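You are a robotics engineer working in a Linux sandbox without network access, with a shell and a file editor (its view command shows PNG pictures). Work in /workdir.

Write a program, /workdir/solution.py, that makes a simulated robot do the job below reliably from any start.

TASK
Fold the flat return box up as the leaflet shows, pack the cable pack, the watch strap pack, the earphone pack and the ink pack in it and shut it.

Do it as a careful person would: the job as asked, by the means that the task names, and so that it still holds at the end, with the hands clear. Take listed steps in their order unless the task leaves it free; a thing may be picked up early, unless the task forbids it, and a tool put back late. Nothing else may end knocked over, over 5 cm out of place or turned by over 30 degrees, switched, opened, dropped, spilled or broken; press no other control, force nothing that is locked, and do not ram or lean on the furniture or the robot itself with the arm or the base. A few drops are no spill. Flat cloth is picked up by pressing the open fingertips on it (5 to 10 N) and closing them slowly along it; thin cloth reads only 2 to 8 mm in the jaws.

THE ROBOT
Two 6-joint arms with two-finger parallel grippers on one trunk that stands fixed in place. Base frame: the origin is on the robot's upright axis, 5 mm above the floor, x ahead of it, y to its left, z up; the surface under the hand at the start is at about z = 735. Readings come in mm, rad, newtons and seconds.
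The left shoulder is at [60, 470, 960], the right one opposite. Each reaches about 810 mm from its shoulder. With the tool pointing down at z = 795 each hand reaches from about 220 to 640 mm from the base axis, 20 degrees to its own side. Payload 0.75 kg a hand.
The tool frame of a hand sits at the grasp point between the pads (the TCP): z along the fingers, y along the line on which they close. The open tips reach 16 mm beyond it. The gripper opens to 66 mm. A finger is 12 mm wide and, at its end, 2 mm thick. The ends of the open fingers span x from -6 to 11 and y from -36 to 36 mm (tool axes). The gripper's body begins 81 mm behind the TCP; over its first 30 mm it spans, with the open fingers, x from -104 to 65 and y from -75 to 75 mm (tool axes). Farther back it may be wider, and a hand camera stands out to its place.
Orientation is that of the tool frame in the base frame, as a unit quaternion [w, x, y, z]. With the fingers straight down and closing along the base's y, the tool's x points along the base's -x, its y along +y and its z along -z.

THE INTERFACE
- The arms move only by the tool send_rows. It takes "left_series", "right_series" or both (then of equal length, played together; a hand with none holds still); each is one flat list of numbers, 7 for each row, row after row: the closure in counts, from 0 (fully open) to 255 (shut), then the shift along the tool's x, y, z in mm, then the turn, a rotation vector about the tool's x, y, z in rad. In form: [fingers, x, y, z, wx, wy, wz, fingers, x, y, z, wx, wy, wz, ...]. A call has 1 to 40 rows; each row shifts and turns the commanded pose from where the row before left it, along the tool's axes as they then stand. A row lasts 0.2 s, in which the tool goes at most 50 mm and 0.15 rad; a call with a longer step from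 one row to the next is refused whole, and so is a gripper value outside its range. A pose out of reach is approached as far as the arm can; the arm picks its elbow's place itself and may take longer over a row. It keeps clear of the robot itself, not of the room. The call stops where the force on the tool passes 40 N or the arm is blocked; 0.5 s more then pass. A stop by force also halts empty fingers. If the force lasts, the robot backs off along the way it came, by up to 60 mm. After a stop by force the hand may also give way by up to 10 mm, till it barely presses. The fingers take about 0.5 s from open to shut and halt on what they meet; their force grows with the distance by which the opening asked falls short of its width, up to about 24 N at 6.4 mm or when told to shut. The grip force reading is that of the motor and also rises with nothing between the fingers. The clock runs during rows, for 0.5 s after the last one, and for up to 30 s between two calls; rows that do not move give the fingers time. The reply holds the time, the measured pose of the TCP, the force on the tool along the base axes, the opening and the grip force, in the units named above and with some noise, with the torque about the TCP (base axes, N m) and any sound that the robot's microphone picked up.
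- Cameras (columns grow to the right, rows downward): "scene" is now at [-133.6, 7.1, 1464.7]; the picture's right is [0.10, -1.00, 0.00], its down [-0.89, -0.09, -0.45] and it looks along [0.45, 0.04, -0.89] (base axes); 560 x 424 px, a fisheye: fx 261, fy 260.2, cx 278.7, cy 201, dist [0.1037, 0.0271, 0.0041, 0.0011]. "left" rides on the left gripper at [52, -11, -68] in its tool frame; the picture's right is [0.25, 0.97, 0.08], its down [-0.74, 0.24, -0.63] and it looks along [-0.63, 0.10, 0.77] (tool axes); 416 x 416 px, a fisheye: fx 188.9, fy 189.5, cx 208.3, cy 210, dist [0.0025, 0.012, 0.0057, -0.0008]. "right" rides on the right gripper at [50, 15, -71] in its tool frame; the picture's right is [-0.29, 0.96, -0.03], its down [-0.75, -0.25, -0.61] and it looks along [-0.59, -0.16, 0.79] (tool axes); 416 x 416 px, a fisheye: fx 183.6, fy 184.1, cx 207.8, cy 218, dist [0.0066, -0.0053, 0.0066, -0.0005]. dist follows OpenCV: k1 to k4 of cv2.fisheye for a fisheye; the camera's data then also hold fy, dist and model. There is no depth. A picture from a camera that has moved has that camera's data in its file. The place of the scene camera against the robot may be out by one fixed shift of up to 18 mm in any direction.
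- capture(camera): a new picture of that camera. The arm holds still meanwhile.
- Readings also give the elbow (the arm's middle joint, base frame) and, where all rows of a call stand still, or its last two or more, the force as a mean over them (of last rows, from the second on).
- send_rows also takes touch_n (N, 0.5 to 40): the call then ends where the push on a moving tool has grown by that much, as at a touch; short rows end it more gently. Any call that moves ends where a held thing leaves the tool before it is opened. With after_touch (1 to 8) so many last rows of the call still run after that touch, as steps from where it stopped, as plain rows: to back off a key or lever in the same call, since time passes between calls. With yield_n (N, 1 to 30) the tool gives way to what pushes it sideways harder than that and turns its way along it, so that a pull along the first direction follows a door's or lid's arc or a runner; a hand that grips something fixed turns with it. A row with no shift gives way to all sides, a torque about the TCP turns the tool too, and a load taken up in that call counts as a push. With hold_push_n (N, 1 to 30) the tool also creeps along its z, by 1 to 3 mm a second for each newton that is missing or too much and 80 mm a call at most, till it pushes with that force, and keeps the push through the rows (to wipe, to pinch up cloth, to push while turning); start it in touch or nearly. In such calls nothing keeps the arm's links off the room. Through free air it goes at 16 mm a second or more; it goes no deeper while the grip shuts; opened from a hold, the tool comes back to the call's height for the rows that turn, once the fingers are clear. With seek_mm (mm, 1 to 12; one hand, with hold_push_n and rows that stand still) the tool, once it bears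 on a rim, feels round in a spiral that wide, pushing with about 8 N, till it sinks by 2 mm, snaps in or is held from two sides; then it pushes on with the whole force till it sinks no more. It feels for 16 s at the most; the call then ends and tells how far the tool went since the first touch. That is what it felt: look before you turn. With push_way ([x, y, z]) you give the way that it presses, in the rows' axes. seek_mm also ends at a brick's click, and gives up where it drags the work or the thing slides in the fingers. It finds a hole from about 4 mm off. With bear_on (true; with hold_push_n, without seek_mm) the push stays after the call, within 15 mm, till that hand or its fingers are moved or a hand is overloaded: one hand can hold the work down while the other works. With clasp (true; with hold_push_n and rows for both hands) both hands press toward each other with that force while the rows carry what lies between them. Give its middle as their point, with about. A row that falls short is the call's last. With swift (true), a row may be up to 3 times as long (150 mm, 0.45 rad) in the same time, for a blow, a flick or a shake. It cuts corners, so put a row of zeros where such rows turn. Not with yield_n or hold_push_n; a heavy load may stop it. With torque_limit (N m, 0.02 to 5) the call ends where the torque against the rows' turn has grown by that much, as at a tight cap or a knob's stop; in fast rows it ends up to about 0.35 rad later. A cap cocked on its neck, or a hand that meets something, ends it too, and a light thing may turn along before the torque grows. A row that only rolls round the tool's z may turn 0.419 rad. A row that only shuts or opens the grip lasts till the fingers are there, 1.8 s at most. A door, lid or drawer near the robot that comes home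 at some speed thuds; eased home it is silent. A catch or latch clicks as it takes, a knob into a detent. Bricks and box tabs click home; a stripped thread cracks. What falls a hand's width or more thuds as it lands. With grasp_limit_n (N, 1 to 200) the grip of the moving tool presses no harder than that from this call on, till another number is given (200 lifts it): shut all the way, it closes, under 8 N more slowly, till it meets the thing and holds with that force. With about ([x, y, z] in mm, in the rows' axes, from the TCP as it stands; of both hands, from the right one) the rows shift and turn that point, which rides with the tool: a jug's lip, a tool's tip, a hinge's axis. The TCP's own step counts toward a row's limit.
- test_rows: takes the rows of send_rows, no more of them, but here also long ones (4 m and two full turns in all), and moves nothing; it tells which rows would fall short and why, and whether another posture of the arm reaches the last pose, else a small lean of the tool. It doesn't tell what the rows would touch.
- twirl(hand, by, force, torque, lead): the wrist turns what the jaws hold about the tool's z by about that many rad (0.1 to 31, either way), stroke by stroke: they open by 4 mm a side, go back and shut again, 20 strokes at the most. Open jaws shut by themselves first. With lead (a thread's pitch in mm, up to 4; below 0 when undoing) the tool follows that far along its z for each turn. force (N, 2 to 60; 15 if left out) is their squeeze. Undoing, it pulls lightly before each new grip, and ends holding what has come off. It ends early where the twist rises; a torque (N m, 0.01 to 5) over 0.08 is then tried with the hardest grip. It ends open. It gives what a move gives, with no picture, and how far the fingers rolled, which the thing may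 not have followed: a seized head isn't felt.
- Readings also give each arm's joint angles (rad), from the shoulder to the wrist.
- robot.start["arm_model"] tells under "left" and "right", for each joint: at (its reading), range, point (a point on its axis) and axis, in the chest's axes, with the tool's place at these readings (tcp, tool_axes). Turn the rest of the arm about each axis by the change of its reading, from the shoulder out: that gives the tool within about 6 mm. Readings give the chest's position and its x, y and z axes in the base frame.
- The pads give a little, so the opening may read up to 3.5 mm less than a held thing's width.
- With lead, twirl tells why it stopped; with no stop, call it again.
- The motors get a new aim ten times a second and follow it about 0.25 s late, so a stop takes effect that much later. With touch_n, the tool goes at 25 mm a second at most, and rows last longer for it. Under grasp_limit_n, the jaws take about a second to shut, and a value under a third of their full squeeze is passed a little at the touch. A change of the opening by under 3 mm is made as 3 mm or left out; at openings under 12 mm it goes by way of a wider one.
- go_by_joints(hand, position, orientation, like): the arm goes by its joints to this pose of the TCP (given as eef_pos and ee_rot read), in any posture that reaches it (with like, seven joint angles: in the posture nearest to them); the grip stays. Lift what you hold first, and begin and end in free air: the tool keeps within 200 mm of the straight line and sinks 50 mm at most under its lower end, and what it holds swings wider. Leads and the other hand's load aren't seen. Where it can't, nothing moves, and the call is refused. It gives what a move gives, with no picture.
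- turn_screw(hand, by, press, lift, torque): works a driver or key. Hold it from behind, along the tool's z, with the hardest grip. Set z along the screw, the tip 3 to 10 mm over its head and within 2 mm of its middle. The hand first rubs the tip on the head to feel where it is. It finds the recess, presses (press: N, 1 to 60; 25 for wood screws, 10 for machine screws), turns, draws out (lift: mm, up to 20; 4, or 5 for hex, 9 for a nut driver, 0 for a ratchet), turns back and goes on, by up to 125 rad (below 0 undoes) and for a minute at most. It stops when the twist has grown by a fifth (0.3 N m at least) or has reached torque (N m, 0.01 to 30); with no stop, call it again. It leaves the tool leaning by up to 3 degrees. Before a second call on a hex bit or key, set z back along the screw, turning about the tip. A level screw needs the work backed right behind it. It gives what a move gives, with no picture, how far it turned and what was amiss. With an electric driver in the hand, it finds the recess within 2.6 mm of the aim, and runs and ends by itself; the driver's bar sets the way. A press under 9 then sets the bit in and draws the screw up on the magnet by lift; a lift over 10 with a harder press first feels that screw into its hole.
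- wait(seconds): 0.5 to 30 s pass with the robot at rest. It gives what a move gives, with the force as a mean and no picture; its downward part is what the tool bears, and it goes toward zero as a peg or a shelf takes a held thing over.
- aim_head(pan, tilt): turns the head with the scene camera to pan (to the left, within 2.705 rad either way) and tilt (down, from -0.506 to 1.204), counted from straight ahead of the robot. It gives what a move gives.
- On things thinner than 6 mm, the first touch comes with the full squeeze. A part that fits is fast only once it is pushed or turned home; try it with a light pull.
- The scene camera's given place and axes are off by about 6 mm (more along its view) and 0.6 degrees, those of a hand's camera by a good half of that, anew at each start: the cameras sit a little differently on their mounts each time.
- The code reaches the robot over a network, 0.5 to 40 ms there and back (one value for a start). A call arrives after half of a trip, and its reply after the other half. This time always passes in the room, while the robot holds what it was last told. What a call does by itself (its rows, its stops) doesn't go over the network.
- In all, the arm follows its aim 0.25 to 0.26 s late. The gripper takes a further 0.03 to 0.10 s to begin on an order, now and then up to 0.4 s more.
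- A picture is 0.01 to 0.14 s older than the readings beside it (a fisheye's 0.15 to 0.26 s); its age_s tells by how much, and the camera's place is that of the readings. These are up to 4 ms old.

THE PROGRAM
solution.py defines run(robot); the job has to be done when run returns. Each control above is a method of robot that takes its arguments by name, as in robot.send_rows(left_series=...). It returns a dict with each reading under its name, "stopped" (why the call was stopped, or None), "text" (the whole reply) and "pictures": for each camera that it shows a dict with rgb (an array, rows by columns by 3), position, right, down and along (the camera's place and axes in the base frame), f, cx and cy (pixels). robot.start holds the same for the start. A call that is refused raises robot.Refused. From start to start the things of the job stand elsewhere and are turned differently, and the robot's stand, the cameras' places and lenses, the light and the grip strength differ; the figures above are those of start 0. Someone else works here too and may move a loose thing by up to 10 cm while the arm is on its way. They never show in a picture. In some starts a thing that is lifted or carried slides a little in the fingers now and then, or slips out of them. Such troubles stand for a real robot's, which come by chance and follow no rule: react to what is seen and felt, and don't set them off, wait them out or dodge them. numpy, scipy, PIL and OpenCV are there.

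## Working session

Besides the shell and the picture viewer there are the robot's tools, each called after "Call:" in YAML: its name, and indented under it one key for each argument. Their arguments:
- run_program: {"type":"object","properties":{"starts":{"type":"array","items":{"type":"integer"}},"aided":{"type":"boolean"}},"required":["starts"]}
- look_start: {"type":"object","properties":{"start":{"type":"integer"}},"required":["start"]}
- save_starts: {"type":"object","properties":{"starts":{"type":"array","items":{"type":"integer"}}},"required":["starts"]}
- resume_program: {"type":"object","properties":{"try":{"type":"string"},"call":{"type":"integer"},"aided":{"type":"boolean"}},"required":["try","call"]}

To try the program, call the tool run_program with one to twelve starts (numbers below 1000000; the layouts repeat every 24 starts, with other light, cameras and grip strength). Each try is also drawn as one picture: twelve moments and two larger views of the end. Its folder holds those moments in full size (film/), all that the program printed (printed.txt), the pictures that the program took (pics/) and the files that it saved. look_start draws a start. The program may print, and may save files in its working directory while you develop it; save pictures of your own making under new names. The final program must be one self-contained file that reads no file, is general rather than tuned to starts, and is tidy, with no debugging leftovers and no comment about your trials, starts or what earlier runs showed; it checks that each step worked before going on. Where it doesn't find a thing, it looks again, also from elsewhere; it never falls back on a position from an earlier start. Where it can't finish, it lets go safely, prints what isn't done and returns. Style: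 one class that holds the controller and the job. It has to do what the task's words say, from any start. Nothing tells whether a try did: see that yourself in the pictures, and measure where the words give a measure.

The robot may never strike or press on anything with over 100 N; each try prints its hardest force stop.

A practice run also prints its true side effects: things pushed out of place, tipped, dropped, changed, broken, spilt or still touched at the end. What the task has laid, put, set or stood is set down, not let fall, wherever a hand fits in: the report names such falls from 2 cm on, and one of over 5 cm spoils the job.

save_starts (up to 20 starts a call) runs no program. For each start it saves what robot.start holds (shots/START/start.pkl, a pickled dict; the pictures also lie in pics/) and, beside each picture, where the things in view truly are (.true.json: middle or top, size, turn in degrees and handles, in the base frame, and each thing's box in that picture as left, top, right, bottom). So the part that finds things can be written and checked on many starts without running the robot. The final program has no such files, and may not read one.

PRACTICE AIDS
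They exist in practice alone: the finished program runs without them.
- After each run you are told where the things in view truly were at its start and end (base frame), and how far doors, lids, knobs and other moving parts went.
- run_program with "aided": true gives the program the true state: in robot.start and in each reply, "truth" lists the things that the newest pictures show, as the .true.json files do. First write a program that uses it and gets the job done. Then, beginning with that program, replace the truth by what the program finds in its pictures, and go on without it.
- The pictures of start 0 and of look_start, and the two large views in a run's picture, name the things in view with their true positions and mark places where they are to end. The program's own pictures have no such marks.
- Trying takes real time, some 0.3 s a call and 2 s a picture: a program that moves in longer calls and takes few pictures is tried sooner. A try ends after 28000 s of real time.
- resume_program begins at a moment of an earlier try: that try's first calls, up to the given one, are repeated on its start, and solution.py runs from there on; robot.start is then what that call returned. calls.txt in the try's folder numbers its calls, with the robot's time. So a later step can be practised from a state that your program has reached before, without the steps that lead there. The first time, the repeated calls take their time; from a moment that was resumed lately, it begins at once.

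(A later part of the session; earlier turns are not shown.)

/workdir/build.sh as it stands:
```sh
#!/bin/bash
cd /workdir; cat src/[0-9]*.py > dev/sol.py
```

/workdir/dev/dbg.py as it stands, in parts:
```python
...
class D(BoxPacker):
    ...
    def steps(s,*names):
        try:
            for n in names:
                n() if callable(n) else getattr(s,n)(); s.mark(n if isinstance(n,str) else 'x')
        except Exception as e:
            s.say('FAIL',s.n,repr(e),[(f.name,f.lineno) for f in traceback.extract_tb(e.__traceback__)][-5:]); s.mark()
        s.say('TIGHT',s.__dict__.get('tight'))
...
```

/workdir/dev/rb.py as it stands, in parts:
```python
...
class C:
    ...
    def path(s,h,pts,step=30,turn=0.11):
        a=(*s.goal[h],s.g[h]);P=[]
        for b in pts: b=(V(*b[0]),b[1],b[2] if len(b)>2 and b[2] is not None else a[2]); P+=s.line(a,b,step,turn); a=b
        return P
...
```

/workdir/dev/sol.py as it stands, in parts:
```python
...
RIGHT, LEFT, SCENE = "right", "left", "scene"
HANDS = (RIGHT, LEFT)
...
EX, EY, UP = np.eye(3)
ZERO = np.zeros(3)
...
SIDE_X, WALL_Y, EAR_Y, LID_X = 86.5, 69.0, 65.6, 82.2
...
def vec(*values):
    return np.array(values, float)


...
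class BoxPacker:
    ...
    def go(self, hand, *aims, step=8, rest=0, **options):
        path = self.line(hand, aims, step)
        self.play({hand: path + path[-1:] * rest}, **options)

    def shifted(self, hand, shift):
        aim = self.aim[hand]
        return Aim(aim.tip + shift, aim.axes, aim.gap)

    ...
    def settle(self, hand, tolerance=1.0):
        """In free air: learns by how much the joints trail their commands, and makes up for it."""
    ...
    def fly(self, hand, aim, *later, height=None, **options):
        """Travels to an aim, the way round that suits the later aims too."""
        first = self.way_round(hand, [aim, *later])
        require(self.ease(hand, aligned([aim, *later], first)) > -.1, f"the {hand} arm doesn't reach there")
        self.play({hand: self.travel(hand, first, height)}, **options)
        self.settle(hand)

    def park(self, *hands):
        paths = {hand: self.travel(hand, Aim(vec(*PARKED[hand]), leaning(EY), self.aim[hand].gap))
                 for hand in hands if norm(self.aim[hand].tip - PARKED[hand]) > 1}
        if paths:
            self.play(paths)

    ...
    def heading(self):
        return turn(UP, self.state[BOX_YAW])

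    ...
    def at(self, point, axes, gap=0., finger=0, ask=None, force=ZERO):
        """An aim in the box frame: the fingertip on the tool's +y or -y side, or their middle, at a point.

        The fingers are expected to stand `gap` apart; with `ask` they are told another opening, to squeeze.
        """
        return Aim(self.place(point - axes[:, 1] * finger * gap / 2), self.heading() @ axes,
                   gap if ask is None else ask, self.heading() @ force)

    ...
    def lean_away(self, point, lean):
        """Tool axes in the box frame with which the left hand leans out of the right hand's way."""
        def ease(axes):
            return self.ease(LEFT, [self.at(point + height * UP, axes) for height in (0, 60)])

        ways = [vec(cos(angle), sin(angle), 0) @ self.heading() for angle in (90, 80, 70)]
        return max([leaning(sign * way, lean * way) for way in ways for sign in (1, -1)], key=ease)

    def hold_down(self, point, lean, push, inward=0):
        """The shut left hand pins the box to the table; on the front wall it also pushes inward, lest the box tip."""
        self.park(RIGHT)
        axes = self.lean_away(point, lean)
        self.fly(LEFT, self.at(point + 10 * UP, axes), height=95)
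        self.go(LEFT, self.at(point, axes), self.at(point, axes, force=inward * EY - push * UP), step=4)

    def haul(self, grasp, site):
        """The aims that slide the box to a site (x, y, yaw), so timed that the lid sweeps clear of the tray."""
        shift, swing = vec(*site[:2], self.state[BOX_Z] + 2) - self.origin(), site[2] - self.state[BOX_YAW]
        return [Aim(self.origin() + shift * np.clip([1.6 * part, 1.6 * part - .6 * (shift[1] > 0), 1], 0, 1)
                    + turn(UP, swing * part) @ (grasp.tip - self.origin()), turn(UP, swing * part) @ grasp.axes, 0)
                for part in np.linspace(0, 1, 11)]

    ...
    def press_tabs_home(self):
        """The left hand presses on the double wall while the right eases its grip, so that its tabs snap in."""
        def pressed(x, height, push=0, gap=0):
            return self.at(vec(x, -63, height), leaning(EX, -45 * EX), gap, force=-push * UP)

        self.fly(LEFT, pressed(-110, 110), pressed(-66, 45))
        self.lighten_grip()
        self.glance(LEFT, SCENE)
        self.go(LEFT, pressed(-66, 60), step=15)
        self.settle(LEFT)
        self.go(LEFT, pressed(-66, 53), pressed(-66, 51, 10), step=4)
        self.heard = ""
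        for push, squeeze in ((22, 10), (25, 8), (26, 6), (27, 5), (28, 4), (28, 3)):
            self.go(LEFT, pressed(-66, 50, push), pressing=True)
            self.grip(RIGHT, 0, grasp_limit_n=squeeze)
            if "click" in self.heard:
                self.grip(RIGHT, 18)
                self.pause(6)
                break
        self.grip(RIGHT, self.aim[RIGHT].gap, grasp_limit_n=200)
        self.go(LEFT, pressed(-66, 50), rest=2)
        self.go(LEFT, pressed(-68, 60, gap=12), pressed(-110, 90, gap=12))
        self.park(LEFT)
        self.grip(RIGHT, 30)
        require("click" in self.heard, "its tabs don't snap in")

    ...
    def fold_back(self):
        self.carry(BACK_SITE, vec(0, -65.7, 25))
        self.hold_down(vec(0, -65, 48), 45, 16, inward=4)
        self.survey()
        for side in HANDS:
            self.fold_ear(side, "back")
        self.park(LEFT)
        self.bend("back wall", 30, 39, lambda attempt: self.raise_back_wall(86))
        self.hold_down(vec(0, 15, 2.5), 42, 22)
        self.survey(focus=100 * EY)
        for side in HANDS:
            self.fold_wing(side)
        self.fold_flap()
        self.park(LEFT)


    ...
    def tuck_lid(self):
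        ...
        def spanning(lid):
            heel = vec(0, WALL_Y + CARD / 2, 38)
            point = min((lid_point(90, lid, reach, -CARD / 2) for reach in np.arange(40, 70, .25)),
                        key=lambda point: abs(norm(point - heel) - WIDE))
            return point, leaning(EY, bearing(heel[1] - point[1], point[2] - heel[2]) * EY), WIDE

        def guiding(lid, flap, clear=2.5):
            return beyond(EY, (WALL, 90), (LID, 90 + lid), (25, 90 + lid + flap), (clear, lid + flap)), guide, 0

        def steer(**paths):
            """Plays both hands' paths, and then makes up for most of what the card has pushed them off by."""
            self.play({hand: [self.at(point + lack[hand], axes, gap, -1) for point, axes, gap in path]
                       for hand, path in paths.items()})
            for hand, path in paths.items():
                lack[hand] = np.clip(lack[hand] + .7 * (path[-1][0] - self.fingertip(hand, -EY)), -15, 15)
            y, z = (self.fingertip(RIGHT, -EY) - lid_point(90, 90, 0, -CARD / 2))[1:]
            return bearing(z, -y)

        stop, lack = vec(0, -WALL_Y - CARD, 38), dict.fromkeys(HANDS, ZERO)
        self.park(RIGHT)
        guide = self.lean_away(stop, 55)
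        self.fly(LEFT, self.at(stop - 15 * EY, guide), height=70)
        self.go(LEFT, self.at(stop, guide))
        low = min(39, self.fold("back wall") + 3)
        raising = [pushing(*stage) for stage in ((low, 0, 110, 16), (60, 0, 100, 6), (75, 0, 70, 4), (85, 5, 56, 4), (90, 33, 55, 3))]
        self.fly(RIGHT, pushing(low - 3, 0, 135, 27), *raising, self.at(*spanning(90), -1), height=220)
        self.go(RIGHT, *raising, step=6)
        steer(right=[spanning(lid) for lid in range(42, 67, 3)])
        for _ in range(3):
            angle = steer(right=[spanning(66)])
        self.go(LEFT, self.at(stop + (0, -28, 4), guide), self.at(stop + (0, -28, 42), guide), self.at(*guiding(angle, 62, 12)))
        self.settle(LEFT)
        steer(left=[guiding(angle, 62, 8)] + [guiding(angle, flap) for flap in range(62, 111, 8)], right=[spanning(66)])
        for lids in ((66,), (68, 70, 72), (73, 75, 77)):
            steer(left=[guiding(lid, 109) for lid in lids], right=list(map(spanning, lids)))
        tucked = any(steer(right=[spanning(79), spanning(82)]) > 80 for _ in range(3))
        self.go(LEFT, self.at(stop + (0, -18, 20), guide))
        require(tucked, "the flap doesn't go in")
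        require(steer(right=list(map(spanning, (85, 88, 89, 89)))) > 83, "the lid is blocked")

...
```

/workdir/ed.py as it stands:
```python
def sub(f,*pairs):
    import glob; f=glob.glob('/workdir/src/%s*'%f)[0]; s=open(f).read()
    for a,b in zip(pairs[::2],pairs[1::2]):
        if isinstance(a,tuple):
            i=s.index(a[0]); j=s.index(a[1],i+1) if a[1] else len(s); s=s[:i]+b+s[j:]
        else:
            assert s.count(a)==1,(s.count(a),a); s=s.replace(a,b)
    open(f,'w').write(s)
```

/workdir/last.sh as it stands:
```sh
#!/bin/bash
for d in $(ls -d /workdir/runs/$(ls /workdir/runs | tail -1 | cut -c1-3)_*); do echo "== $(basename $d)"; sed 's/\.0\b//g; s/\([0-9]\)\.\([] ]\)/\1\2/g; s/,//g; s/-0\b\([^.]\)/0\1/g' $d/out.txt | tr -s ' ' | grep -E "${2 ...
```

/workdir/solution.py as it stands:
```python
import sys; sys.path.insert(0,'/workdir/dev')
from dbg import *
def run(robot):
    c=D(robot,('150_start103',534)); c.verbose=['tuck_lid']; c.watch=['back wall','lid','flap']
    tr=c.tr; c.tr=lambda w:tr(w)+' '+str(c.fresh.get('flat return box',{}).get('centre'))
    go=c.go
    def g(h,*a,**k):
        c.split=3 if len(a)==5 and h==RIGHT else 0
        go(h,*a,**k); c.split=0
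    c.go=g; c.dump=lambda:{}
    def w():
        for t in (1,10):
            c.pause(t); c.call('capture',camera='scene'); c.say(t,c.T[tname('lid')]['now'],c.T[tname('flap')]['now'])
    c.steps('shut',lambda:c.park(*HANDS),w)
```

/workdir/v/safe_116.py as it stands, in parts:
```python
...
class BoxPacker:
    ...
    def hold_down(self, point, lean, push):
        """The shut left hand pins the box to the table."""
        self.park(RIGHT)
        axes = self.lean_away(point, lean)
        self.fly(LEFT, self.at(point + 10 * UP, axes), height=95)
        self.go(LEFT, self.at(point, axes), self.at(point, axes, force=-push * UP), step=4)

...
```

```bash
cd /workdir && python - <<'E'
from ed import sub
sub(4,('        stop, lack = vec(0, -WALL_Y','        low = min(39'),'''        self.hold_front_wall(55)
        guide, lack = self.heading().T @ self.aim[LEFT].axes, dict.fromkeys(HANDS, ZERO)
''',
('        steer(right=[spanning(lid) for lid in range(42','        self.settle(LEFT)'),'''        steer(right=[spanning(lid) for lid in range(42, 61, 3)])
        self.go(LEFT, self.shifted(LEFT, ZERO), self.at(vec(0, -70, 54), guide), self.at(vec(0, -100, 54), guide))
        for _ in range(3):
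            angle = steer(right=[spanning(66)])
        self.go(LEFT, self.at(vec(0, -100, 80), guide), self.at(*guiding(angle, 62, 12)))
''',
'self.go(LEFT, self.at(stop + (0, -18, 20), guide))','self.go(LEFT, self.at(vec(0, -90, 58), guide))')
sub(3,'''        """The shut left hand pins the box to the table; on the front wall it also pushes inward, lest the box tip."""''','''        """The shut left hand pins the box to the table."""''',
'''    def haul(self''','''    def hold_front_wall(self, lean):
        """Pins the box by its double wall, pushing a little inward too, lest the box tip."""
        self.hold_down(vec(0, -65, 48), lean, 16, inward=4)

    def haul(self''',
'''        self.hold_down(vec(0, -65, 48), 45, 16, inward=4)
''','''        self.hold_front_wall(45)
''')
E
./build.sh; sed -i 's/c.split=3 if/c.split=8 if/' solution.py
```

```text
(no output)
```

Call:
resume_program:
  try: "150_start103"
  call: 534
  aided: true

```text
start 103: the program ran to its end; ended at 1189 s after 62 calls; force stops 0; side effects: goods tray was pushed out of place; flat box roll is still touched; flat box inner is still touched; picture: runs/152_start103/film.png
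truly, at the start (base frame, mm): flat return box middle [479.0, -287.0, 745.0], turned 165.0 degrees; cable pack middle [437.0, 9.0, 757.0], turned -157.0 degrees; flat return box inside top [479.0, -289.0, 747.0], turned 165.0 degrees; watch strap pack middle [438.0, 94.0, 757.0], turned -55.0 degrees; earphone pack middle [544.0, 22.0, 758.0], turned 133.0 degrees; ink pack middle [533.0, 102.0, 758.0], turned 10.0 degrees; goods tray middle [484.0, 44.0, 750.0], turned 95.0 degrees; flat return box right front ear middle [398.0, -168.0, 745.0], turned to -0.0 degrees (shut 90.0, open 0.0); flat return box right side middle [374.0, -259.0, 745.0], turned to 0.0 degrees (shut 90.0, open 0.0); flat return box front wall middle [502.0, -198.0, 745.0], turned to -0.0 degrees (shut 90.0, open 0.0); flat return box wall top middle [509.0, -173.0, 745.0], turned to -0.0 degrees (shut 90.0, open 0.0); flat return box inner wall middle [515.0, -148.0, 745.0], turned to 0.0 degrees (shut 90.0, open 0.0); flat return box right back ear middle [351.0, -348.0, 745.0], turned to 0.0 degrees (shut 90.0, open 0.0); flat return box back wall middle [456.0, -376.0, 745.0], turned to -0.0 degrees (shut 90.0, open 0.0); flat return box right lid wing middle [338.0, -437.0, 745.0], turned to 0.0 degrees (shut 90.0, open 0.0); flat return box left front ear middle [609.0, -223.0, 745.0], turned to -0.0 degrees (shut 90.0, open 0.0)
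truly, at the end (base frame, mm): flat return box middle [308.0, 346.0, 902.0], turned -166.0 degrees; cable pack middle [332.0, 37.0, 753.0], turned -87.0 degrees; watch strap pack middle [313.0, 6.0, 759.0], turned -82.0 degrees; earphone pack middle [340.0, 86.0, 765.0], turned 58.0 degrees; ink pack middle [390.0, 200.0, 758.0], turned 9.0 degrees; flat return box wall top middle [302.0, 270.0, 964.0], turned to 59.3 degrees (shut 90.0, open 0.0); flat return box front wall middle [295.0, 294.0, 964.0], turned to 63.2 degrees (shut 90.0, open 0.0); flat return box right side middle [237.0, 306.0, 862.0], turned to 87.6 degrees (shut 90.0, open 0.0); flat return box lid middle [365.0, 291.0, 797.0], turned to 38.1 degrees (shut 90.0, open 0.0); flat return box left lid wing middle [434.0, 302.0, 842.0], turned to 91.4 degrees (shut 90.0, open 0.0); flat return box right lid wing middle [288.0, 265.0, 782.0], turned to 95.8 degrees (shut 90.0, open 0.0); flat return box lid flap middle [383.0, 218.0, 797.0], turned to 56.3 degrees (shut 90.0, open 0.0); goods tray middle [342.0, 144.0, 750.0], turned 94.0 degrees
truly, parts that move: flat return box right front ear turns from 90 (shut) to 0 (open) degrees: -0 at the start, -0 to -0 on the way, -0 at the end; flat return box right side turns from 90 (shut) to 0 (open) degrees: 0 at the start, 0 to 90.2 on the way, 87.6 at the end; flat return box front wall turns from 90 (shut) to 0 (open) degrees: -0 at the start, -0 to 90.8 on the way, 63.2 at the end; flat return box wall top turns from 90 (shut) to 0 (open) degrees: -0 at the start, -0 to 80.7 on the way, 59.3 at the end; flat return box inner wall turns from 90 (shut) to 0 (open) degrees: 0 at the start, 0 to 0 on the way, 0 at the end; flat return box right back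 ear turns from 90 (shut) to 0 (open) degrees: 0 at the start, 0 to 114.7 on the way, 87.6 at the end; flat return box back wall turns from 90 (shut) to 0 (open) degrees: -0 at the start, -0 to 91.6 on the way, 59.8 at the end; flat return box right lid wing turns from 90 (shut) to 0 (open) degrees: 0 at the start, 0 to 96 on the way, 95.8 at the end
```

```bash
cd /workdir && ./last.sh 200 | cut -c1-130 | head -48
```

```text
== 152_start103
 >> 535 send right hand out of reach approached as far as the arm can: row 2 (row 2: the arm is stretched; short by 7 mm and 0 rad
539 1078s [ 319 -132 -170] e -3 6 1 108/2 wt=84(77)
 540 send r [ 43.6 335.3 205.8] e [ 5 -1 -8] g 65.8 0 F [-3 1 1] bw39 lid0 flap58 [322 -139 745]
 541 send l [ -2.2 -67.7 52.6] e [-2 -3 -5] g 0 25 F [ 1 -4 2] bw39 lid? flap58 [322 -139 745]
 544 send l [ 3.5 -75.2 29.3] e [ 4 -10 -19] g 0 24 F [0 2 9] bw39 lid? flap58 [322 -139 745]
 545 send r [ 6.8 249.9 52.3] e [ 7 0 -6] g 65.8 0 F [ 2 0 2] bw? lid0 flap58 [322 -139 745]
 548 send r [ 3.7 208.4 63.9] e [ 4 -1 -3] g 65.5 0 F [-2 2 -3] bw42 lid0 flap58 [322 -137 745]
 549 send r [ 4.5 170.6 90.6] e [ 4 0 -3] g 65.5 0 F [-2 2 -2] bw55 lid2 flap58 [321 -132 745]
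 550 send r [ 4.2 128.7 82.7] e [ 4 2 -4] g 65.5 0 F [0 1 2] bw68 lid4 flap58 [319 -131 745]
 551 send r [ 0.3 88.2 70.9] e [ 0 2 -2] g 65.5 0 F [2 2 2] bw71 lid1 flap? [322 -138 772]
 552 send r [-3.5 72.3 66.2] e [-4 12 -1] g 65.5 0 F [ 5 12 9] bw91 lid1 flap? [324 -135 771]
 553 send r [-23.9 81.1 58.2] e [-24 37 0] g 63.8 0 F [ 1 23 7] bw92 lid1 flap? [337 -126 762]
 >> 554 send stopped in row 7 (left hand): the arm was blocked (hand on something outside)
lid: a hand ran into something
558 1116s [ 338 -119 -170] e -1 -3 0 153/0 wt=84(76) bw=40(42) lid=3 flap=95(58)
 559 send r [ 60 341.9 212.6] e [ 4 -5 -1] g 65.8 0 F [-4 1 1] bw42 lid0 flap58 [338 -116 745]
 560 send l [ 4.1 -63.2 62 ] e [4 2 4] g 0 25 F [ 2 -3 1] bw42 lid0 flap58 [338 -116 745]
 563 send l [ 0.3 -65.8 48.3] e [ 0 -1 0] g 0 26 F [-4 6 18] bw42 lid0 flap58 [338 -116 746]
 564 send r [ -4.8 246.3 63.2] e [-5 -3 5] g 65.8 0 F [ 2 -1 1] bw? lid0 flap58 [338 -116 746]
 567 send r [ 0 207.5 68 ] e [ 0 -2 1] g 65.8 0 F [-3 1 -3] bw42 lid0 flap58 [337 -116 746]
 568 send r [ 0.8 170.2 95.6] e [ 1 0 2] g 65.5 0 F [-4 1 -2] bw55 lid1 flap58 [337 -115 746]
 569 send r [ 0.7 128 87 ] e [1 1 1] g 65.5 0 F [-1 1 2] bw68 lid2 flap58 [337 -115 746]
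 570 send r [-3 87.5 75.4] e [-3 2 2] g 65.5 0 F [3 1 2] bw87 lid4 flap58 [337 -115 746]
 571 send r [-4.5 65.5 70.6] e [-4 5 3] g 65.5 0 F [3 4 3] bw91 lid20 flap? [337 -115 747]
 572 send r [-5.5 49.4 61.2] e [-6 5 3] g 65.5 0 F [0 3 -1] bw91 lid52 flap58 [337 -115 747]
 573 send l [ 2.6 -99.1 55.3] e [3 1 1] g 0 25 F [-3 4 -4] bw85 lid37 flap58 [332 -80 750]
 574 send r [-1.9 40.1 59 ] e [-6 1 6] g 65.8 0 F [-2 1 0] bw90 lid40 flap58 [331 -80 750]
 575 send r [ 2.1 42.8 54.4] e [-3 3 4] g 65.8 0 F [-2 0 4] bw90 lid41 flap58 [331 -80 749]
 576 send r [ 2.1 42.9 54.5] e [-2 3 4] g 65.5 0 F [3 2 1] bw91 lid41 flap58 [332 -80 750]
 577 send l [ -1.1 -80.3 91.7] e [-1 -5 0] g 0 26 F [ 2 -7 2] bw91 lid65 flap58 [336 -80 771]
 580 send r [-11.1 61.1 54 ] e [-14 22 2] g 64.1 0 F [ 2 15 6] bw91 lid63 flap69 [352 -108 755]
 580 send l [-15.3 -61.7 65.8] e [-15 -10 -7] g 0 27 F [ 3 -22 3] bw91 lid63 flap69 [352 -108 755]
 581 send r [-11.2 61.4 54.9] e [-23 34 2] g 63.8 0 F [-2 19 4] bw92 lid62 flap69 [352 -109 756]
 581 send l [-14.6 -60.9 67.3] e [-25 -15 -12] g 0 26 F [ -5 -12 -5] bw92 lid62 flap69 [352 -109 756]
lid: a hand is held back
 BAD 586 survey 0/156
 BAD 588 survey 42/133
 BAD 590 survey 0/107
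 BAD 592 survey 0/332
 BAD 594 survey 0/123
 BAD 596 survey 0/348
FAIL 596 RuntimeError("the box isn't to be made out") [('steps' 77) ('shut' 1500) ('bend' 933) ('survey' 63) ('survey' 857)]
TIGHT None
```

```bash
cd /workdir && cat > solution.py <<'E'
import sys; sys.path.insert(0,'/workdir/dev')
from dbg import *
def run(robot):
    c=D(robot,('147_start103',537)); c.verbose=['tuck_lid']; c.watch=['back wall','lid','flap']
    tr=c.tr; c.tr=lambda w:tr(w)+' '+str(c.fresh.get('flat return box',{}).get('centre'))
    go=c.go
    def g(h,*a,**k):
        c.split=4 if len(a)==5 and h==RIGHT else 0
        go(h,*a,**k)
        if c.split: raise Exception('end')
    c.go=g; c.dump=lambda:{}
    def old(lean):
        stop=vec(0,-72,38); c.park(RIGHT); guide=c.lean_away(stop,55); c.fly(LEFT,c.at(stop-15*EY,guide),height=70); c.go(LEFT,c.at(stop,guide))
    c.hold_front_wall=old
    c.steps('tuck_lid')
E
```

```text
(no output)
```

Call:
resume_program:
  try: "147_start103"
  call: 537
  aided: true

```text
start 103: the program ran to its end; ended at 1107 s after 2 calls; force stops 0; side effects: goods tray was pushed out of place; picture: runs/153_start103/film.png
truly, at the start (base frame, mm): flat return box middle [479.0, -287.0, 745.0], turned 165.0 degrees; cable pack middle [437.0, 9.0, 757.0], turned -157.0 degrees; flat return box inside top [479.0, -289.0, 747.0], turned 165.0 degrees; watch strap pack middle [438.0, 94.0, 757.0], turned -55.0 degrees; earphone pack middle [544.0, 22.0, 758.0], turned 133.0 degrees; ink pack middle [533.0, 102.0, 758.0], turned 10.0 degrees; goods tray middle [484.0, 44.0, 750.0], turned 95.0 degrees; flat return box right front ear middle [398.0, -168.0, 745.0], turned to -0.0 degrees (shut 90.0, open 0.0); flat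 return box right side middle [374.0, -259.0, 745.0], turned to 0.0 degrees (shut 90.0, open 0.0); flat return box front wall middle [502.0, -198.0, 745.0], turned to -0.0 degrees (shut 90.0, open 0.0); flat return box wall top middle [509.0, -173.0, 745.0], turned to -0.0 degrees (shut 90.0, open 0.0); flat return box inner wall middle [515.0, -148.0, 745.0], turned to 0.0 degrees (shut 90.0, open 0.0); flat return box right back ear middle [351.0, -348.0, 745.0], turned to 0.0 degrees (shut 90.0, open 0.0); flat return box back wall middle [456.0, -376.0, 745.0], turned to -0.0 degrees (shut 90.0, open 0.0); flat return box right lid wing middle [338.0, -437.0, 745.0], turned to 0.0 degrees (shut 90.0, open 0.0); flat return box left front ear middle [609.0, -223.0, 745.0], turned to -0.0 degrees (shut 90.0, open 0.0)
truly, at the end (base frame, mm): flat return box middle [316.0, -143.0, 745.0], turned -168.0 degrees; cable pack middle [296.0, 102.0, 757.0], turned -158.0 degrees; flat return box inside top [316.0, -144.0, 747.0], turned -168.0 degrees; watch strap pack middle [296.0, 188.0, 757.0], turned -55.0 degrees; earphone pack middle [402.0, 115.0, 758.0], turned 132.0 degrees; ink pack middle [392.0, 196.0, 758.0], turned 9.0 degrees; goods tray middle [342.0, 138.0, 750.0], turned 94.0 degrees; flat return box wall top middle [302.0, -78.0, 791.0], turned to 76.7 degrees (shut 90.0, open 0.0); flat return box front wall middle [302.0, -75.0, 768.0], turned to 89.5 degrees (shut 90.0, open 0.0); flat return box inner wall middle [303.0, -82.0, 770.0], turned to 102.1 degrees (shut 90.0, open 0.0); flat return box right front ear middle [246.0, -90.0, 768.0], turned to 89.6 degrees (shut 90.0, open 0.0); flat return box lid flap middle [358.0, -338.0, 869.0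], turned to 69.1 degrees (shut 90.0, open 0.0); flat return box right lid wing middle [269.0, -303.0, 827.0], turned to 96.0 degrees (shut 90.0, open 0.0); flat return box right side middle [232.0, -161.0, 768.0], turned to 90.2 degrees (shut 90.0, open 0.0); flat return box lid middle [349.0, -294.0, 813.0], turned to -0.1 degrees (shut 90.0, open 0.0); flat return box left side middle [401.0, -124.0, 768.0], turned to 89.7 degrees (shut 90.0, open 0.0)
truly, parts that move: flat return box right front ear turns from 90 (shut) to 0 (open) degrees: -0 at the start, -0 to 89.6 on the way, 89.6 at the end; flat return box right side turns from 90 (shut) to 0 (open) degrees: 0 at the start, 0 to 90.2 on the way, 90.2 at the end; flat return box front wall turns from 90 (shut) to 0 (open) degrees: -0 at the start, -0 to 89.6 on the way, 89.5 at the end; flat return box wall top turns from 90 (shut) to 0 (open) degrees: -0 at the start, -0 to 76.8 on the way, 76.7 at the end; flat return box inner wall turns from 90 (shut) to 0 (open) degrees: 0 at the start, 0 to 102.1 on the way, 102.1 at the end; flat return box right back ear turns from 90 (shut) to 0 (open) degrees: 0 at the start, 0 to 87.7 on the way, 85.9 at the end; flat return box back wall turns from 90 (shut) to 0 (open) degrees: -0 at the start, -0 to 40.2 on the way, 38.1 at the end; flat return box right lid wing turns from 90 (shut) to 0 (open) degrees: 0 at the start, 0 to 96 on the way, 96 at the end
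```

```bash
cd /workdir && ./last.sh 200 | cut -c1-130 | head -48
```

```text
== 153_start103
 538 send r [ 33.8 317.7 218.2] e [-5 -3 4] g 65.8 0 F [-3 0 0] bw38 lid0 flap69 [316 -143 745]
 539 send l [ 32 -222.2 73.9] e [ 32 -135 36] g 0 25 F [ 1 -2 0] bw? lid0 flap69 [316 -143 745]
FAIL 539 RuntimeError('a hand is held back') [('old' 13) ('fly' 503) ('play' 37) ('play' 461) ('require' 255)]
TIGHT None
```

```bash
cd /workdir && ls && wc -l src/*.py && cat src/3*.py
```

```text
__pycache__
build.sh
cal.pkl
cal4.pkl
dev
e1.py
ed.py
full.py
geo.py
kk.py
last.sh
lg.sh
lid.py
mock.py
mont.py
mosaic.npy
pics
pk.py
rk.pkl
runs
shots
solution.py
src
st.py
start0
t1.py
t10.py
t11.py
t12.py
t13.py
t14.py
t15.py
t16.py
t17.py
t18.py
t19.py
t2.py
t20.py
t21.py
t22.py
t23.py
t24.py
t25.py
t26.py
t27.py
t28.py
t29.py
t3.py
t30.py
t31.py
t32.py
t33.py
t34.py
t35.py
t36.py
t37.py
t4.py
t5.py
t6.py
t7.py
t8.py
t9.py
truth.py
v
  276 src/0_head.py
  269 src/1_arms.py
  362 src/2_sight.py
  389 src/3_folding.py
  205 src/4_packing.py
   50 src/5_job.py
 1551 total
    # ---------------------------------------------------------------- ways to handle card

    def let_go(self, hand):
        """Stops pushing, opens a little and draws the fingers back; a stop also ends the left hand's push, so that is renewed."""
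        self.go(hand, Aim(*self.pose(hand), min(WIDE, self.gap(hand) + 16)), rest=1, grasp_limit_n=200, pressing=True)
        self.go(hand, self.shifted(hand, 5 * UP - 50 * self.aim[hand].axes[:, 2]), pressing=True)
        if self.aim[LEFT].force.any():
            self.go(LEFT, self.aim[LEFT]._replace(force=.9 * self.aim[LEFT].force), pressing=True)

    def bend(self, name, least, usual, step, tries=3, others=(), focus=None):
        """Repeats a step, more boldly each time, until a fold is seen to rest at `least` or more.

        The step leaves this fold at about `usual`, and `others` holds further folds that it changes.
        """
        for attempt in range(tries):
            if self.fold(name) >= least:
                return
            expected = {name: usual, **dict(others)}
            try:
                step(attempt)
            except self.troubles as trouble:
                print(f"{name}: {trouble}")
                self.let_go(RIGHT)
                bearers = self.moved_by[NAMES.index(name), 1:]
                expected = {panel: self.fold(panel) for panel, bears in zip(FOLD, bearers) if bears or panel in expected}
            self.survey(expected, PANELS[name].hinge * (attempt % 2, .5, 0) if focus is None else focus)
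        require(self.fold(name) >= least - 4, f"the {name} doesn't stay folded")

    def lean_away(self, point, lean):
        """Tool axes in the box frame with which the left hand leans out of the right hand's way."""
        def ease(axes):
            return self.ease(LEFT, [self.at(point + height * UP, axes) for height in (0, 60)])

        ways = [vec(cos(angle), sin(angle), 0) @ self.heading() for angle in (90, 80, 70)]
        return max([leaning(sign * way, lean * way) for way in ways for sign in (1, -1)], key=ease)

    def hold_down(self, point, lean, push, inward=0):
        """The shut left hand pins the box to the table."""
        self.park(RIGHT)
        axes = self.lean_away(point, lean)
        self.fly(LEFT, self.at(point + 10 * UP, axes), height=95)
        self.go(LEFT, self.at(point, axes), self.at(point, axes, force=inward * EY - push * UP), step=4)

    def hold_front_wall(self, lean):
        """Pins the box by its double wall, pushing a little inward too, lest the box tip."""
        self.hold_down(vec(0, -65, 48), lean, 16, inward=4)

    def haul(self, grasp, site):
        """The aims that slide the box to a site (x, y, yaw), so timed that the lid sweeps clear of the tray."""
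        shift, swing = vec(*site[:2], self.state[BOX_Z] + 2) - self.origin(), site[2] - self.state[BOX_YAW]
        return [Aim(self.origin() + shift * np.clip([1.6 * part, 1.6 * part - .6 * (shift[1] > 0), 1], 0, 1)
                    + turn(UP, swing * part) @ (grasp.tip - self.origin()), turn(UP, swing * part) @ grasp.axes, 0)
                for part in np.linspace(0, 1, 11)]

    def slide(self, site):
        """Takes the box to a site by the wall that the right hand holds."""
        aims = self.haul(self.aim[RIGHT], site)
        self.go(RIGHT, *aims, aims[-1]._replace(tip=aims[-1].tip - 3 * UP, force=-3 * UP), step=15, holding=1)
        self.state[[BOX_X, BOX_Y, BOX_YAW]] = site

    def carry(self, site, *walls):
        """Brings the box to a site by the handiest of some walls, given as points to grip."""
        for _ in range(4):
            if norm(self.origin()[:2] - site[:2]) < 12 and abs(self.state[BOX_YAW] - site[2]) < 7:
                return
            stage = (*site[:2], self.state[BOX_YAW] + np.clip(site[2] - self.state[BOX_YAW], -125, 125))
            grasps = [self.at(wall, leaning(sign * wall * (1, 1, 0)), 32) for wall in walls for sign in (1, -1)]
            grasp = max(grasps, key=lambda aim: self.ease(RIGHT, self.haul(aim, stage)))
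            try:
                self.fly(RIGHT, grasp, *self.haul(grasp, stage))
                require(self.grip(RIGHT, 0) > 1, "the wall isn't in the fingers")
                self.slide(stage)
                self.grip(RIGHT, 30)
            except self.troubles as trouble:
                print(f"moving the box: {trouble}")
                self.let_go(RIGHT)
            self.survey()
        require(norm(self.origin()[:2] - site[:2]) < 30, "the box can't be moved")

    def pinch_up(self, hinge, out, length, attempt):
        """Starts a flat panel: one finger pins the card just behind the hinge, the other rolls the panel up by its edge."""
        def pinned(lean, push, gap, ask=None, shift=ZERO):
            return self.at(foot + shift, leaning(out, lean * out), gap, -1, ask, -push * (UP + .1 * out))

        behind, shut = (5, 3.5, 6.5)[attempt % 3], length - 10
        span, foot = length + behind, hinge - behind * out + CARD * UP
        self.fly(RIGHT, pinned(1.5, 0, span + 13, shift=4 * UP - 6 * out), pinned(-20, 0, span), pinned(-46, 0, span))
        self.play({RIGHT: [pinned(1.5, push, span + 13, shift=-6 * out) for push in (0, 6, 12)]
                   + [pinned(1.5, 12, span + wider, shift=-(3 + wider / 4) * out) for wider in (8, 4, 0, 0)]})
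        foot = self.fingertip(RIGHT, -out)
        self.go(RIGHT, pinned(7, 9, span), rest=1)
        level = np.clip(bearing(span, foot[2] - self.fingertip(RIGHT, out)[2]), 1.5, 6)
        self.go(RIGHT, pinned(level, 22, span))
        firm = 22 + np.clip(25 - self.reply["right_contact_force"][2], 0, 12)
        self.play({RIGHT: [pinned(level, firm, span, ask) for ask in (span, shut, shut)]}, grasp_limit_n=10)
        foot[:2], span = self.fingertip(RIGHT, -out)[:2], self.gap(RIGHT)
        require(span > length - 4, "its edge isn't in the fingers")
        self.play({RIGHT: [pinned(lean, np.interp(lean, (-46, -22, -12), (20, 22, firm)), span - 1, shut)
                           for lean in np.linspace(level - 2, -46, 18)]})
        held = self.gap(RIGHT) > shut + 2.5
        self.play({RIGHT: [pinned(-40, 18, span - 1, shut), pinned(-34, 16, span - 1, shut), pinned(-28, 12, span + 4),
                           pinned(-28, 6, span + 4), pinned(-28, 0, span + 4)]})
        self.grip(RIGHT, span + 4, grasp_limit_n=200)
        require(held, "it slipped from the fingers")

    def crimp(self, hinge, out, length, start, end, push=20):
        """Overbends a panel that stands at an angle: one finger pins the card, the other closes over the panel."""
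        def contact(angle, reach=length):
            return vec(behind + reach * cos(angle) + 1.5 * sin(angle), reach * sin(angle) - 1.5 * cos(angle) - 1.5)

        def lean_for(angle):
            lean = bearing(*contact(angle)) - np.degrees(np.arcsin(min(1, contact(start)[1] / norm(contact(angle)))))
            if start > 55:
                return min(38, max(lean, .6 * (angle - start)), bearing(*contact(angle, .6 * length)) if angle > 100 else 90)
            return lean if angle <= 110 else np.interp(angle, (110, 160), (lean_for(110), 46))

        def closed(angle, force, squeeze, lift=0):
            lean, (x, z) = lean_for(angle), contact(angle)
            gap = x * cos(lean) + z * sin(lean) if angle < 90 + lean else (x * sin(angle) - z * cos(angle)) / sin(angle - lean)
            gap = min(WIDE, gap - min(0, squeeze))
            return self.at(hinge - out * behind + UP * (CARD + lift), leaning(out, -lean * out), gap, -1,
                           gap - max(0, squeeze), -force * UP)

        behind = min(46, 63 - length * cos(start) - 1.5 * sin(start))
        rest = (.62 if end > 100 else .55) * end - 5
        forth = [closed(angle, push, 2.5) for angle in np.linspace(start, end, int((end - start) / 6) + 2)]
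        back = [closed(angle, .8 * push, 1) for angle in np.linspace(end, rest, int((end - rest) / 8) + 1)[1:]]
        self.fly(RIGHT, closed(start, 0, -6, 4), *forth)
        self.play({RIGHT: [closed(start, force, -6) for force in (0, 5, 12, push, push)] + forth})
        if end > 140:
            self.pause(12)
        self.play({RIGHT: back + [closed(rest, 8, -5), closed(rest, 0, -5)]})

    def swing(self, grasp, start, end, rest, opening, seconds=4):
        """Takes a panel by its faces, turns it past where it is to rest, and lets it go there.

        `grasp(angle, gap, back)` is the aim at an angle of the panel, drawn back along the fingers.
        """
        forth = [grasp(angle, 0, 0) for angle in np.linspace(start, end, 12)]
        self.fly(RIGHT, grasp(start, opening, 38), *forth)
        self.go(RIGHT, grasp(start, opening, 0), step=10)
        require(1 < self.grip(RIGHT, 0) < 4, "the card isn't in the fingers")
        self.go(RIGHT, *forth)
        self.pause(seconds)
        require(self.gap(RIGHT) > 1, "the card slipped from the fingers")
        self.go(RIGHT, *[grasp(angle, 0, 0) for angle in np.linspace(end, rest, 5)])
        self.grip(RIGHT, 28)
        self.go(RIGHT, grasp(rest, 28, 60), step=20)

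    # ---------------------------------------------------------------- folding

    def handiness(self, side, shift=ZERO):
        """How freely the right arm would fold a side if the blank were shifted."""
        out = MIRROR[side] * EX
        aims = [self.at(out * reach + shift @ self.heading(), leaning(out, out * lean), 54, -1)
                for reach, lean in ((78, 6), (78, -20), (78, -40), (45, -44))]
        return self.ease(RIGHT, aligned(aims, self.way_round(RIGHT, aims)))

    def draw_near(self, side):
        """Draws the blank over the table under the open fingertips if the arm hardly gets at a side."""
        if self.handiness(side) > .11:
            return
        outline = self.outline(self.state, ZERO)
        least, most = np.minimum(0, FREE_TABLE[0] - outline.min(0)), np.maximum(0, FREE_TABLE[1] - outline.max(0))
        shift = max(grid(200, 25).reshape(-1, 3).clip(least, most),
                    key=lambda shift: min(.2, self.handiness(side, shift)) - norm(shift) / 4000)
        if norm(shift) > 10:
            start = self.at(vec(0, 24, 2.5), leaning(EY), WIDE)
            end = start._replace(tip=start.tip + shift)
            self.fly(RIGHT, start._replace(tip=start.tip + 8 * UP), end)
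            self.go(RIGHT, start, *[aim._replace(force=5 * unit(shift) - 12 * UP) for aim in (start, end)], end, step=6)
            self.state[BOX_X:BOX_YAW] += shift
            self.survey()

    def fold_side(self, side):
        def start(attempt):
            self.draw_near(side)
            self.pinch_up(out * SIDE_X, out, 45, attempt)

        def overbend(end):
            self.draw_near(side)
            self.crimp(out * SIDE_X, out, 45, min(70, self.fold(name)), end)

        name, out = f"{side} side", MIRROR[side] * EX
        self.bend(name, 12, 20, start, 6)
        self.bend(name, 34, 43, lambda attempt: overbend(86))
        self.bend(name, 58, 72, lambda attempt: overbend(135))
        self.bend(name, 82, 88, lambda attempt: overbend(150 + 6 * attempt),
                  others={f"{side} front ear": -10, f"{side} back ear": -10})

    def fold_sides(self):
        self.fold_side(RIGHT)
        for site in (TURNING_SITE, SIDE_SITE):
            self.carry(site, vec(87, 0, 25))
        self.fold_side(LEFT)

    def fold_ear(self, side, end):
        def grasp(angle, gap, back):
            wall = self.fold(f"{side} side")
            up, way = rising(wall, out), cos(angle) * ahead + sin(angle) * rising(wall + 90, out)
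            point = out * SIDE_X + ahead * EAR_Y + CARD / 2 * UP + up * (30 + back) + way * (40 if end == "front" else 37)
            return self.at(point, tool(-up, np.cross(up, way)), gap)

        name, out = f"{side} {end} ear", MIRROR[side] * EX
        ahead = PANELS[name].out
        self.bend(name, 83, 89, lambda attempt: self.swing(grasp, self.fold(name), 153 + 7 * attempt, 90, 40, 5))

    def raise_front_wall(self):
        """Slips a finger under the lifted inner wall, takes the front wall behind it by its faces and turns it up."""
        def under(y, z, lean, gap=22):
            return self.at(vec(0, y, z), leaning(-EY, -lean * EY), gap, 1)

        def raised(angle, gap=0, back=0, push=0):
            return self.at(beyond(-EY, (38 + back, angle)), leaning(-EY, (angle - 90) * EY), gap, force=-push * UP)

        deep = [under(-144, 15, 52), under(-142, 25, 62), under(-108, 25, 62), under(-108, 27, 62, 6)]
        forth = [raised(angle, push=3) for angle in (40, 55, 70, 85)]
        self.fly(RIGHT, under(-171, 6, 45, 32), *deep, *forth)
        self.go(RIGHT, under(-166, 3, 45, 32), under(-146, 3, 45, 28), *deep, step=5)
        require(self.grip(RIGHT, 0) > 1, "the card isn't in the fingers")
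        self.go(RIGHT, *forth, raised(65), raised(45), step=6)
        self.grip(RIGHT, 28)
        self.go(RIGHT, raised(45, 28, 72), step=15)

    def bend_inner_wall(self):
        def grasp(angle, gap, back):
            wall, top = self.fold("front wall"), self.fold("front wall") + self.fold("wall top")
            return self.at(beyond(-EY, (WALL, wall), (WALL_TOP, top), (18 + back, top + angle)),
                           leaning(-EY, (top + angle - 90) * EY), gap)

        self.swing(grasp, self.fold("inner wall"), 90, 45, 36, 1)

    def roll_inner_wall(self):
        """One finger backs the front wall while the other rolls the inner wall over the ears and down against it."""
        def straddled(wall, top, inner, push=0, clear=1.5, squeeze=0):
            point = beyond(-EY, (WALL, wall), (WALL_TOP, wall + top), (30, wall + top + inner), (-clear, wall + top + inner + 90))
            rise = max(0, point[2] - 20)
            run = max(point[1] + WALL_Y + (1.5 + 18.5 * cos(wall)) / sin(wall), .84 * rise)
            gap = np.hypot(run, rise)
            return self.at(point, leaning(-EY, -bearing(run, rise) * EY), min(gap, WIDE), -1, gap - squeeze, push * EY)

        start = vec(*map(self.fold, FRONT), 0)
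        upright = vec(90, *np.maximum(start[1:3], (8, 54)), 4)
        over = [straddled(*stage) for stage in np.linspace(start, upright, 8)]
        down = [straddled(*stage, squeeze=2) for stage in np.linspace(upright, (90, 58, 122, 1), 12)]
        near = straddled(*start, clear=10)
        self.fly(RIGHT, near._replace(tip=near.tip - 25 * near.axes[:, 2]), *over, *down)
        self.go(RIGHT, near, *over, step=6, rest=1)
        self.go(RIGHT, *down, step=3)
        require(self.grip(RIGHT, 0) > 6.5, "the walls aren't in the fingers")
        self.go(RIGHT, *[self.at(vec(x, -65.7, z), leaning(EY), 12) for x, z in ((0, 21), (0, 12), (35, 12))], step=4, rest=1)
        require(6.5 < self.grip(RIGHT, 0) < 10.5, "the inner wall doesn't lie against the front wall")
        self.expect(FRONT, (90, 60, 120))

    def lighten_grip(self):
        """Eases the right hand's grip; jaws that keep their full squeeze take hold anew."""
        for _ in range(5):
            self.grip(RIGHT, 0, grasp_limit_n=12)
            if self.reply["right_finger_force"] < 17.5:
                return
            self.grip(RIGHT, self.gap(RIGHT) + 4, grasp_limit_n=200)
            self.go(RIGHT, self.aim[RIGHT]._replace(gap=0), rest=5)

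    def press_tabs_home(self):
        """The left hand presses on the double wall while the right eases its grip, so that its tabs snap in."""
        def pressed(x, height, push=0, gap=0):
            return self.at(vec(x, -63, height), leaning(EX, -45 * EX), gap, force=-push * UP)

        self.fly(LEFT, pressed(-110, 110), pressed(-66, 45))
        self.lighten_grip()
        self.glance(LEFT, SCENE)
        self.go(LEFT, pressed(-66, 60), step=15)
        self.settle(LEFT)
        self.go(LEFT, pressed(-66, 53), pressed(-66, 51, 10), step=4)
        self.heard = ""
        for push, squeeze in ((22, 10), (25, 8), (26, 6), (27, 5), (28, 4), (28, 3)):
            self.go(LEFT, pressed(-66, 50, push), pressing=True)
            self.grip(RIGHT, 0, grasp_limit_n=squeeze)
            if "click" in self.heard:
                self.grip(RIGHT, 18)
                self.pause(6)
                break
        self.grip(RIGHT, self.aim[RIGHT].gap, grasp_limit_n=200)
        self.go(LEFT, pressed(-66, 50), rest=2)
        self.go(LEFT, pressed(-68, 60, gap=12), pressed(-110, 90, gap=12))
        self.park(LEFT)
        self.grip(RIGHT, 30)
        require("click" in self.heard, "its tabs don't snap in")

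    def fold_front(self):
        def lock(attempt):
            if attempt:
                self.park(LEFT)
                self.carry(FRONT_SITE, *sides)
                self.hold_down(vec(-20, 140, 2.5), 42, 16)
                if self.fold("wall top") > 60:
                    self.expect(FRONT, SPRUNG_BACK)
                self.survey({name: self.fold(name) for name in FRONT})
            try:
                self.roll_inner_wall()
                self.park(LEFT)
                self.slide(LATCH_SITE)
                self.press_tabs_home()
            finally:
                self.expect(FRONT, SPRUNG_BACK)

        sides = vec(87, 0, 25), vec(-87, 0, 25)
        self.carry(FRONT_SITE, *sides)
        self.hold_down(vec(-20, 140, 2.5), 42, 16)
        self.survey()
        for side in HANDS:
            self.fold_ear(side, "front")
        self.bend("inner wall", 8, 16, lambda attempt: self.pinch_up(-121 * EY, -EY, 44, attempt), 6)
        self.bend("front wall", 28, 42, lambda attempt: self.raise_front_wall(), others={"inner wall": 9})
        self.bend("inner wall", 30, 44, lambda attempt: self.bend_inner_wall(), others={"front wall": 42})
        self.bend("front wall", 83, 90, lock, others={"wall top": 85, "inner wall": 95})

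    def raise_back_wall(self, end):
        """Tips the box by its front wall onto its back wall, which stays flat on the table with the lid."""
        def tipped(angle, gap=0, push=0):
            tilt = turn(EX, -angle)
            return self.at(beyond(EY) + tilt @ (vec(0, -65.7, 14) - beyond(EY)), tilt @ leaning(EY), gap, force=-push * UP)

        forth = [tipped(angle, 0, 2) for angle in np.linspace(0, end, 9)]
        self.fly(RIGHT, tipped(0, 36), *forth)
        require(self.grip(RIGHT, 0) > 6, "the front wall isn't in the fingers")
        self.go(RIGHT, *forth, step=12, holding=4)
        self.pause(8)
        self.go(RIGHT, *map(tipped, np.linspace(end, 0, 9)), step=14, holding=4)
        self.grip(RIGHT, 30)

    def fold_wing(self, side):
        """Bends a wing up in the fingers, then squeezes it flat onto the lid so that it springs back square."""
        def frame(reach):
            wall, lid = self.fold("back wall"), self.fold("lid")
            return lid_point(wall, lid, reach) + out * LID_X, rising(wall + lid), rising(wall + lid + 90)

        def grasp(angle, gap, back):
            hinge, up, inward = frame(94)
            way = out * cos(angle) + inward * sin(angle)
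            fingers = up * cos(12) + way * sin(12)
            return self.at(hinge + 25 * way + back * fingers, tool(-fingers, np.cross(up, way)), gap)

        def squeezed(angle, sunk=0, back=0, ask=None):
            hinge, up, inward = frame(91)
            lean = 45
            for _ in range(5):
                under = vec(-22, -1.5 - 6 * cos(lean))
                span = vec(32 * cos(angle) + 1.5 * sin(angle) + 6 * sin(lean), 32 * sin(angle) - 1.5 * cos(angle) - 6 * cos(lean)) - under
                lean = min(90, bearing(*span))
            return self.at(hinge + out * under[0] + inward * (under[1] - sunk) + up * back,
                           tool(-up, out * cos(lean) + inward * sin(lean)), norm(span), -1, ask)

        def squeeze(attempt):
            forth = [squeezed(angle, -5) for angle in np.linspace(45, 175, 10)]
            self.fly(RIGHT, squeezed(30, 8, 85), *forth)
            self.go(RIGHT, squeezed(30, 8), step=15)
            self.go(RIGHT, *forth, squeezed(175, -5, ask=0), step=5, rest=3 + 15 * attempt)
            self.go(RIGHT, *map(squeezed, range(160, 59, -20)), squeezed(50, 8), step=6)
            self.go(RIGHT, squeezed(50, 8, 90), step=20)

        name, out = f"{side} wing", MIRROR[side] * EX
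        self.bend(name, 40, 60, lambda attempt: self.swing(grasp, self.fold(name), 118, 66, 46))
        self.bend(name, 83, 90, squeeze)

    def fold_flap(self):
        """The flap has to keep some spring, for only its rub on the front wall keeps the lid shut."""
        def grasp(angle, gap, back):
            wall, lid = np.interp(angle, (70, 125), (self.fold("back wall"), 25)), self.fold("lid")
            way = rising(wall + lid + angle)
            return self.at(lid_point(wall, lid, LID) + (20 + back) * way, tool(-way, np.cross(EX, way)), gap)

        self.bend("flap", 46, 58, lambda attempt: self.swing(grasp, self.fold("flap"), 110, 58, 50))

    def fold_back(self):
        self.carry(BACK_SITE, vec(0, -65.7, 25))
        self.hold_front_wall(45)
        self.survey()
        for side in HANDS:
            self.fold_ear(side, "back")
        self.park(LEFT)
        self.bend("back wall", 30, 39, lambda attempt: self.raise_back_wall(86))
        self.hold_down(vec(0, 15, 2.5), 42, 22)
        self.survey(focus=100 * EY)
        for side in HANDS:
            self.fold_wing(side)
        self.fold_flap()
        self.park(LEFT)
```

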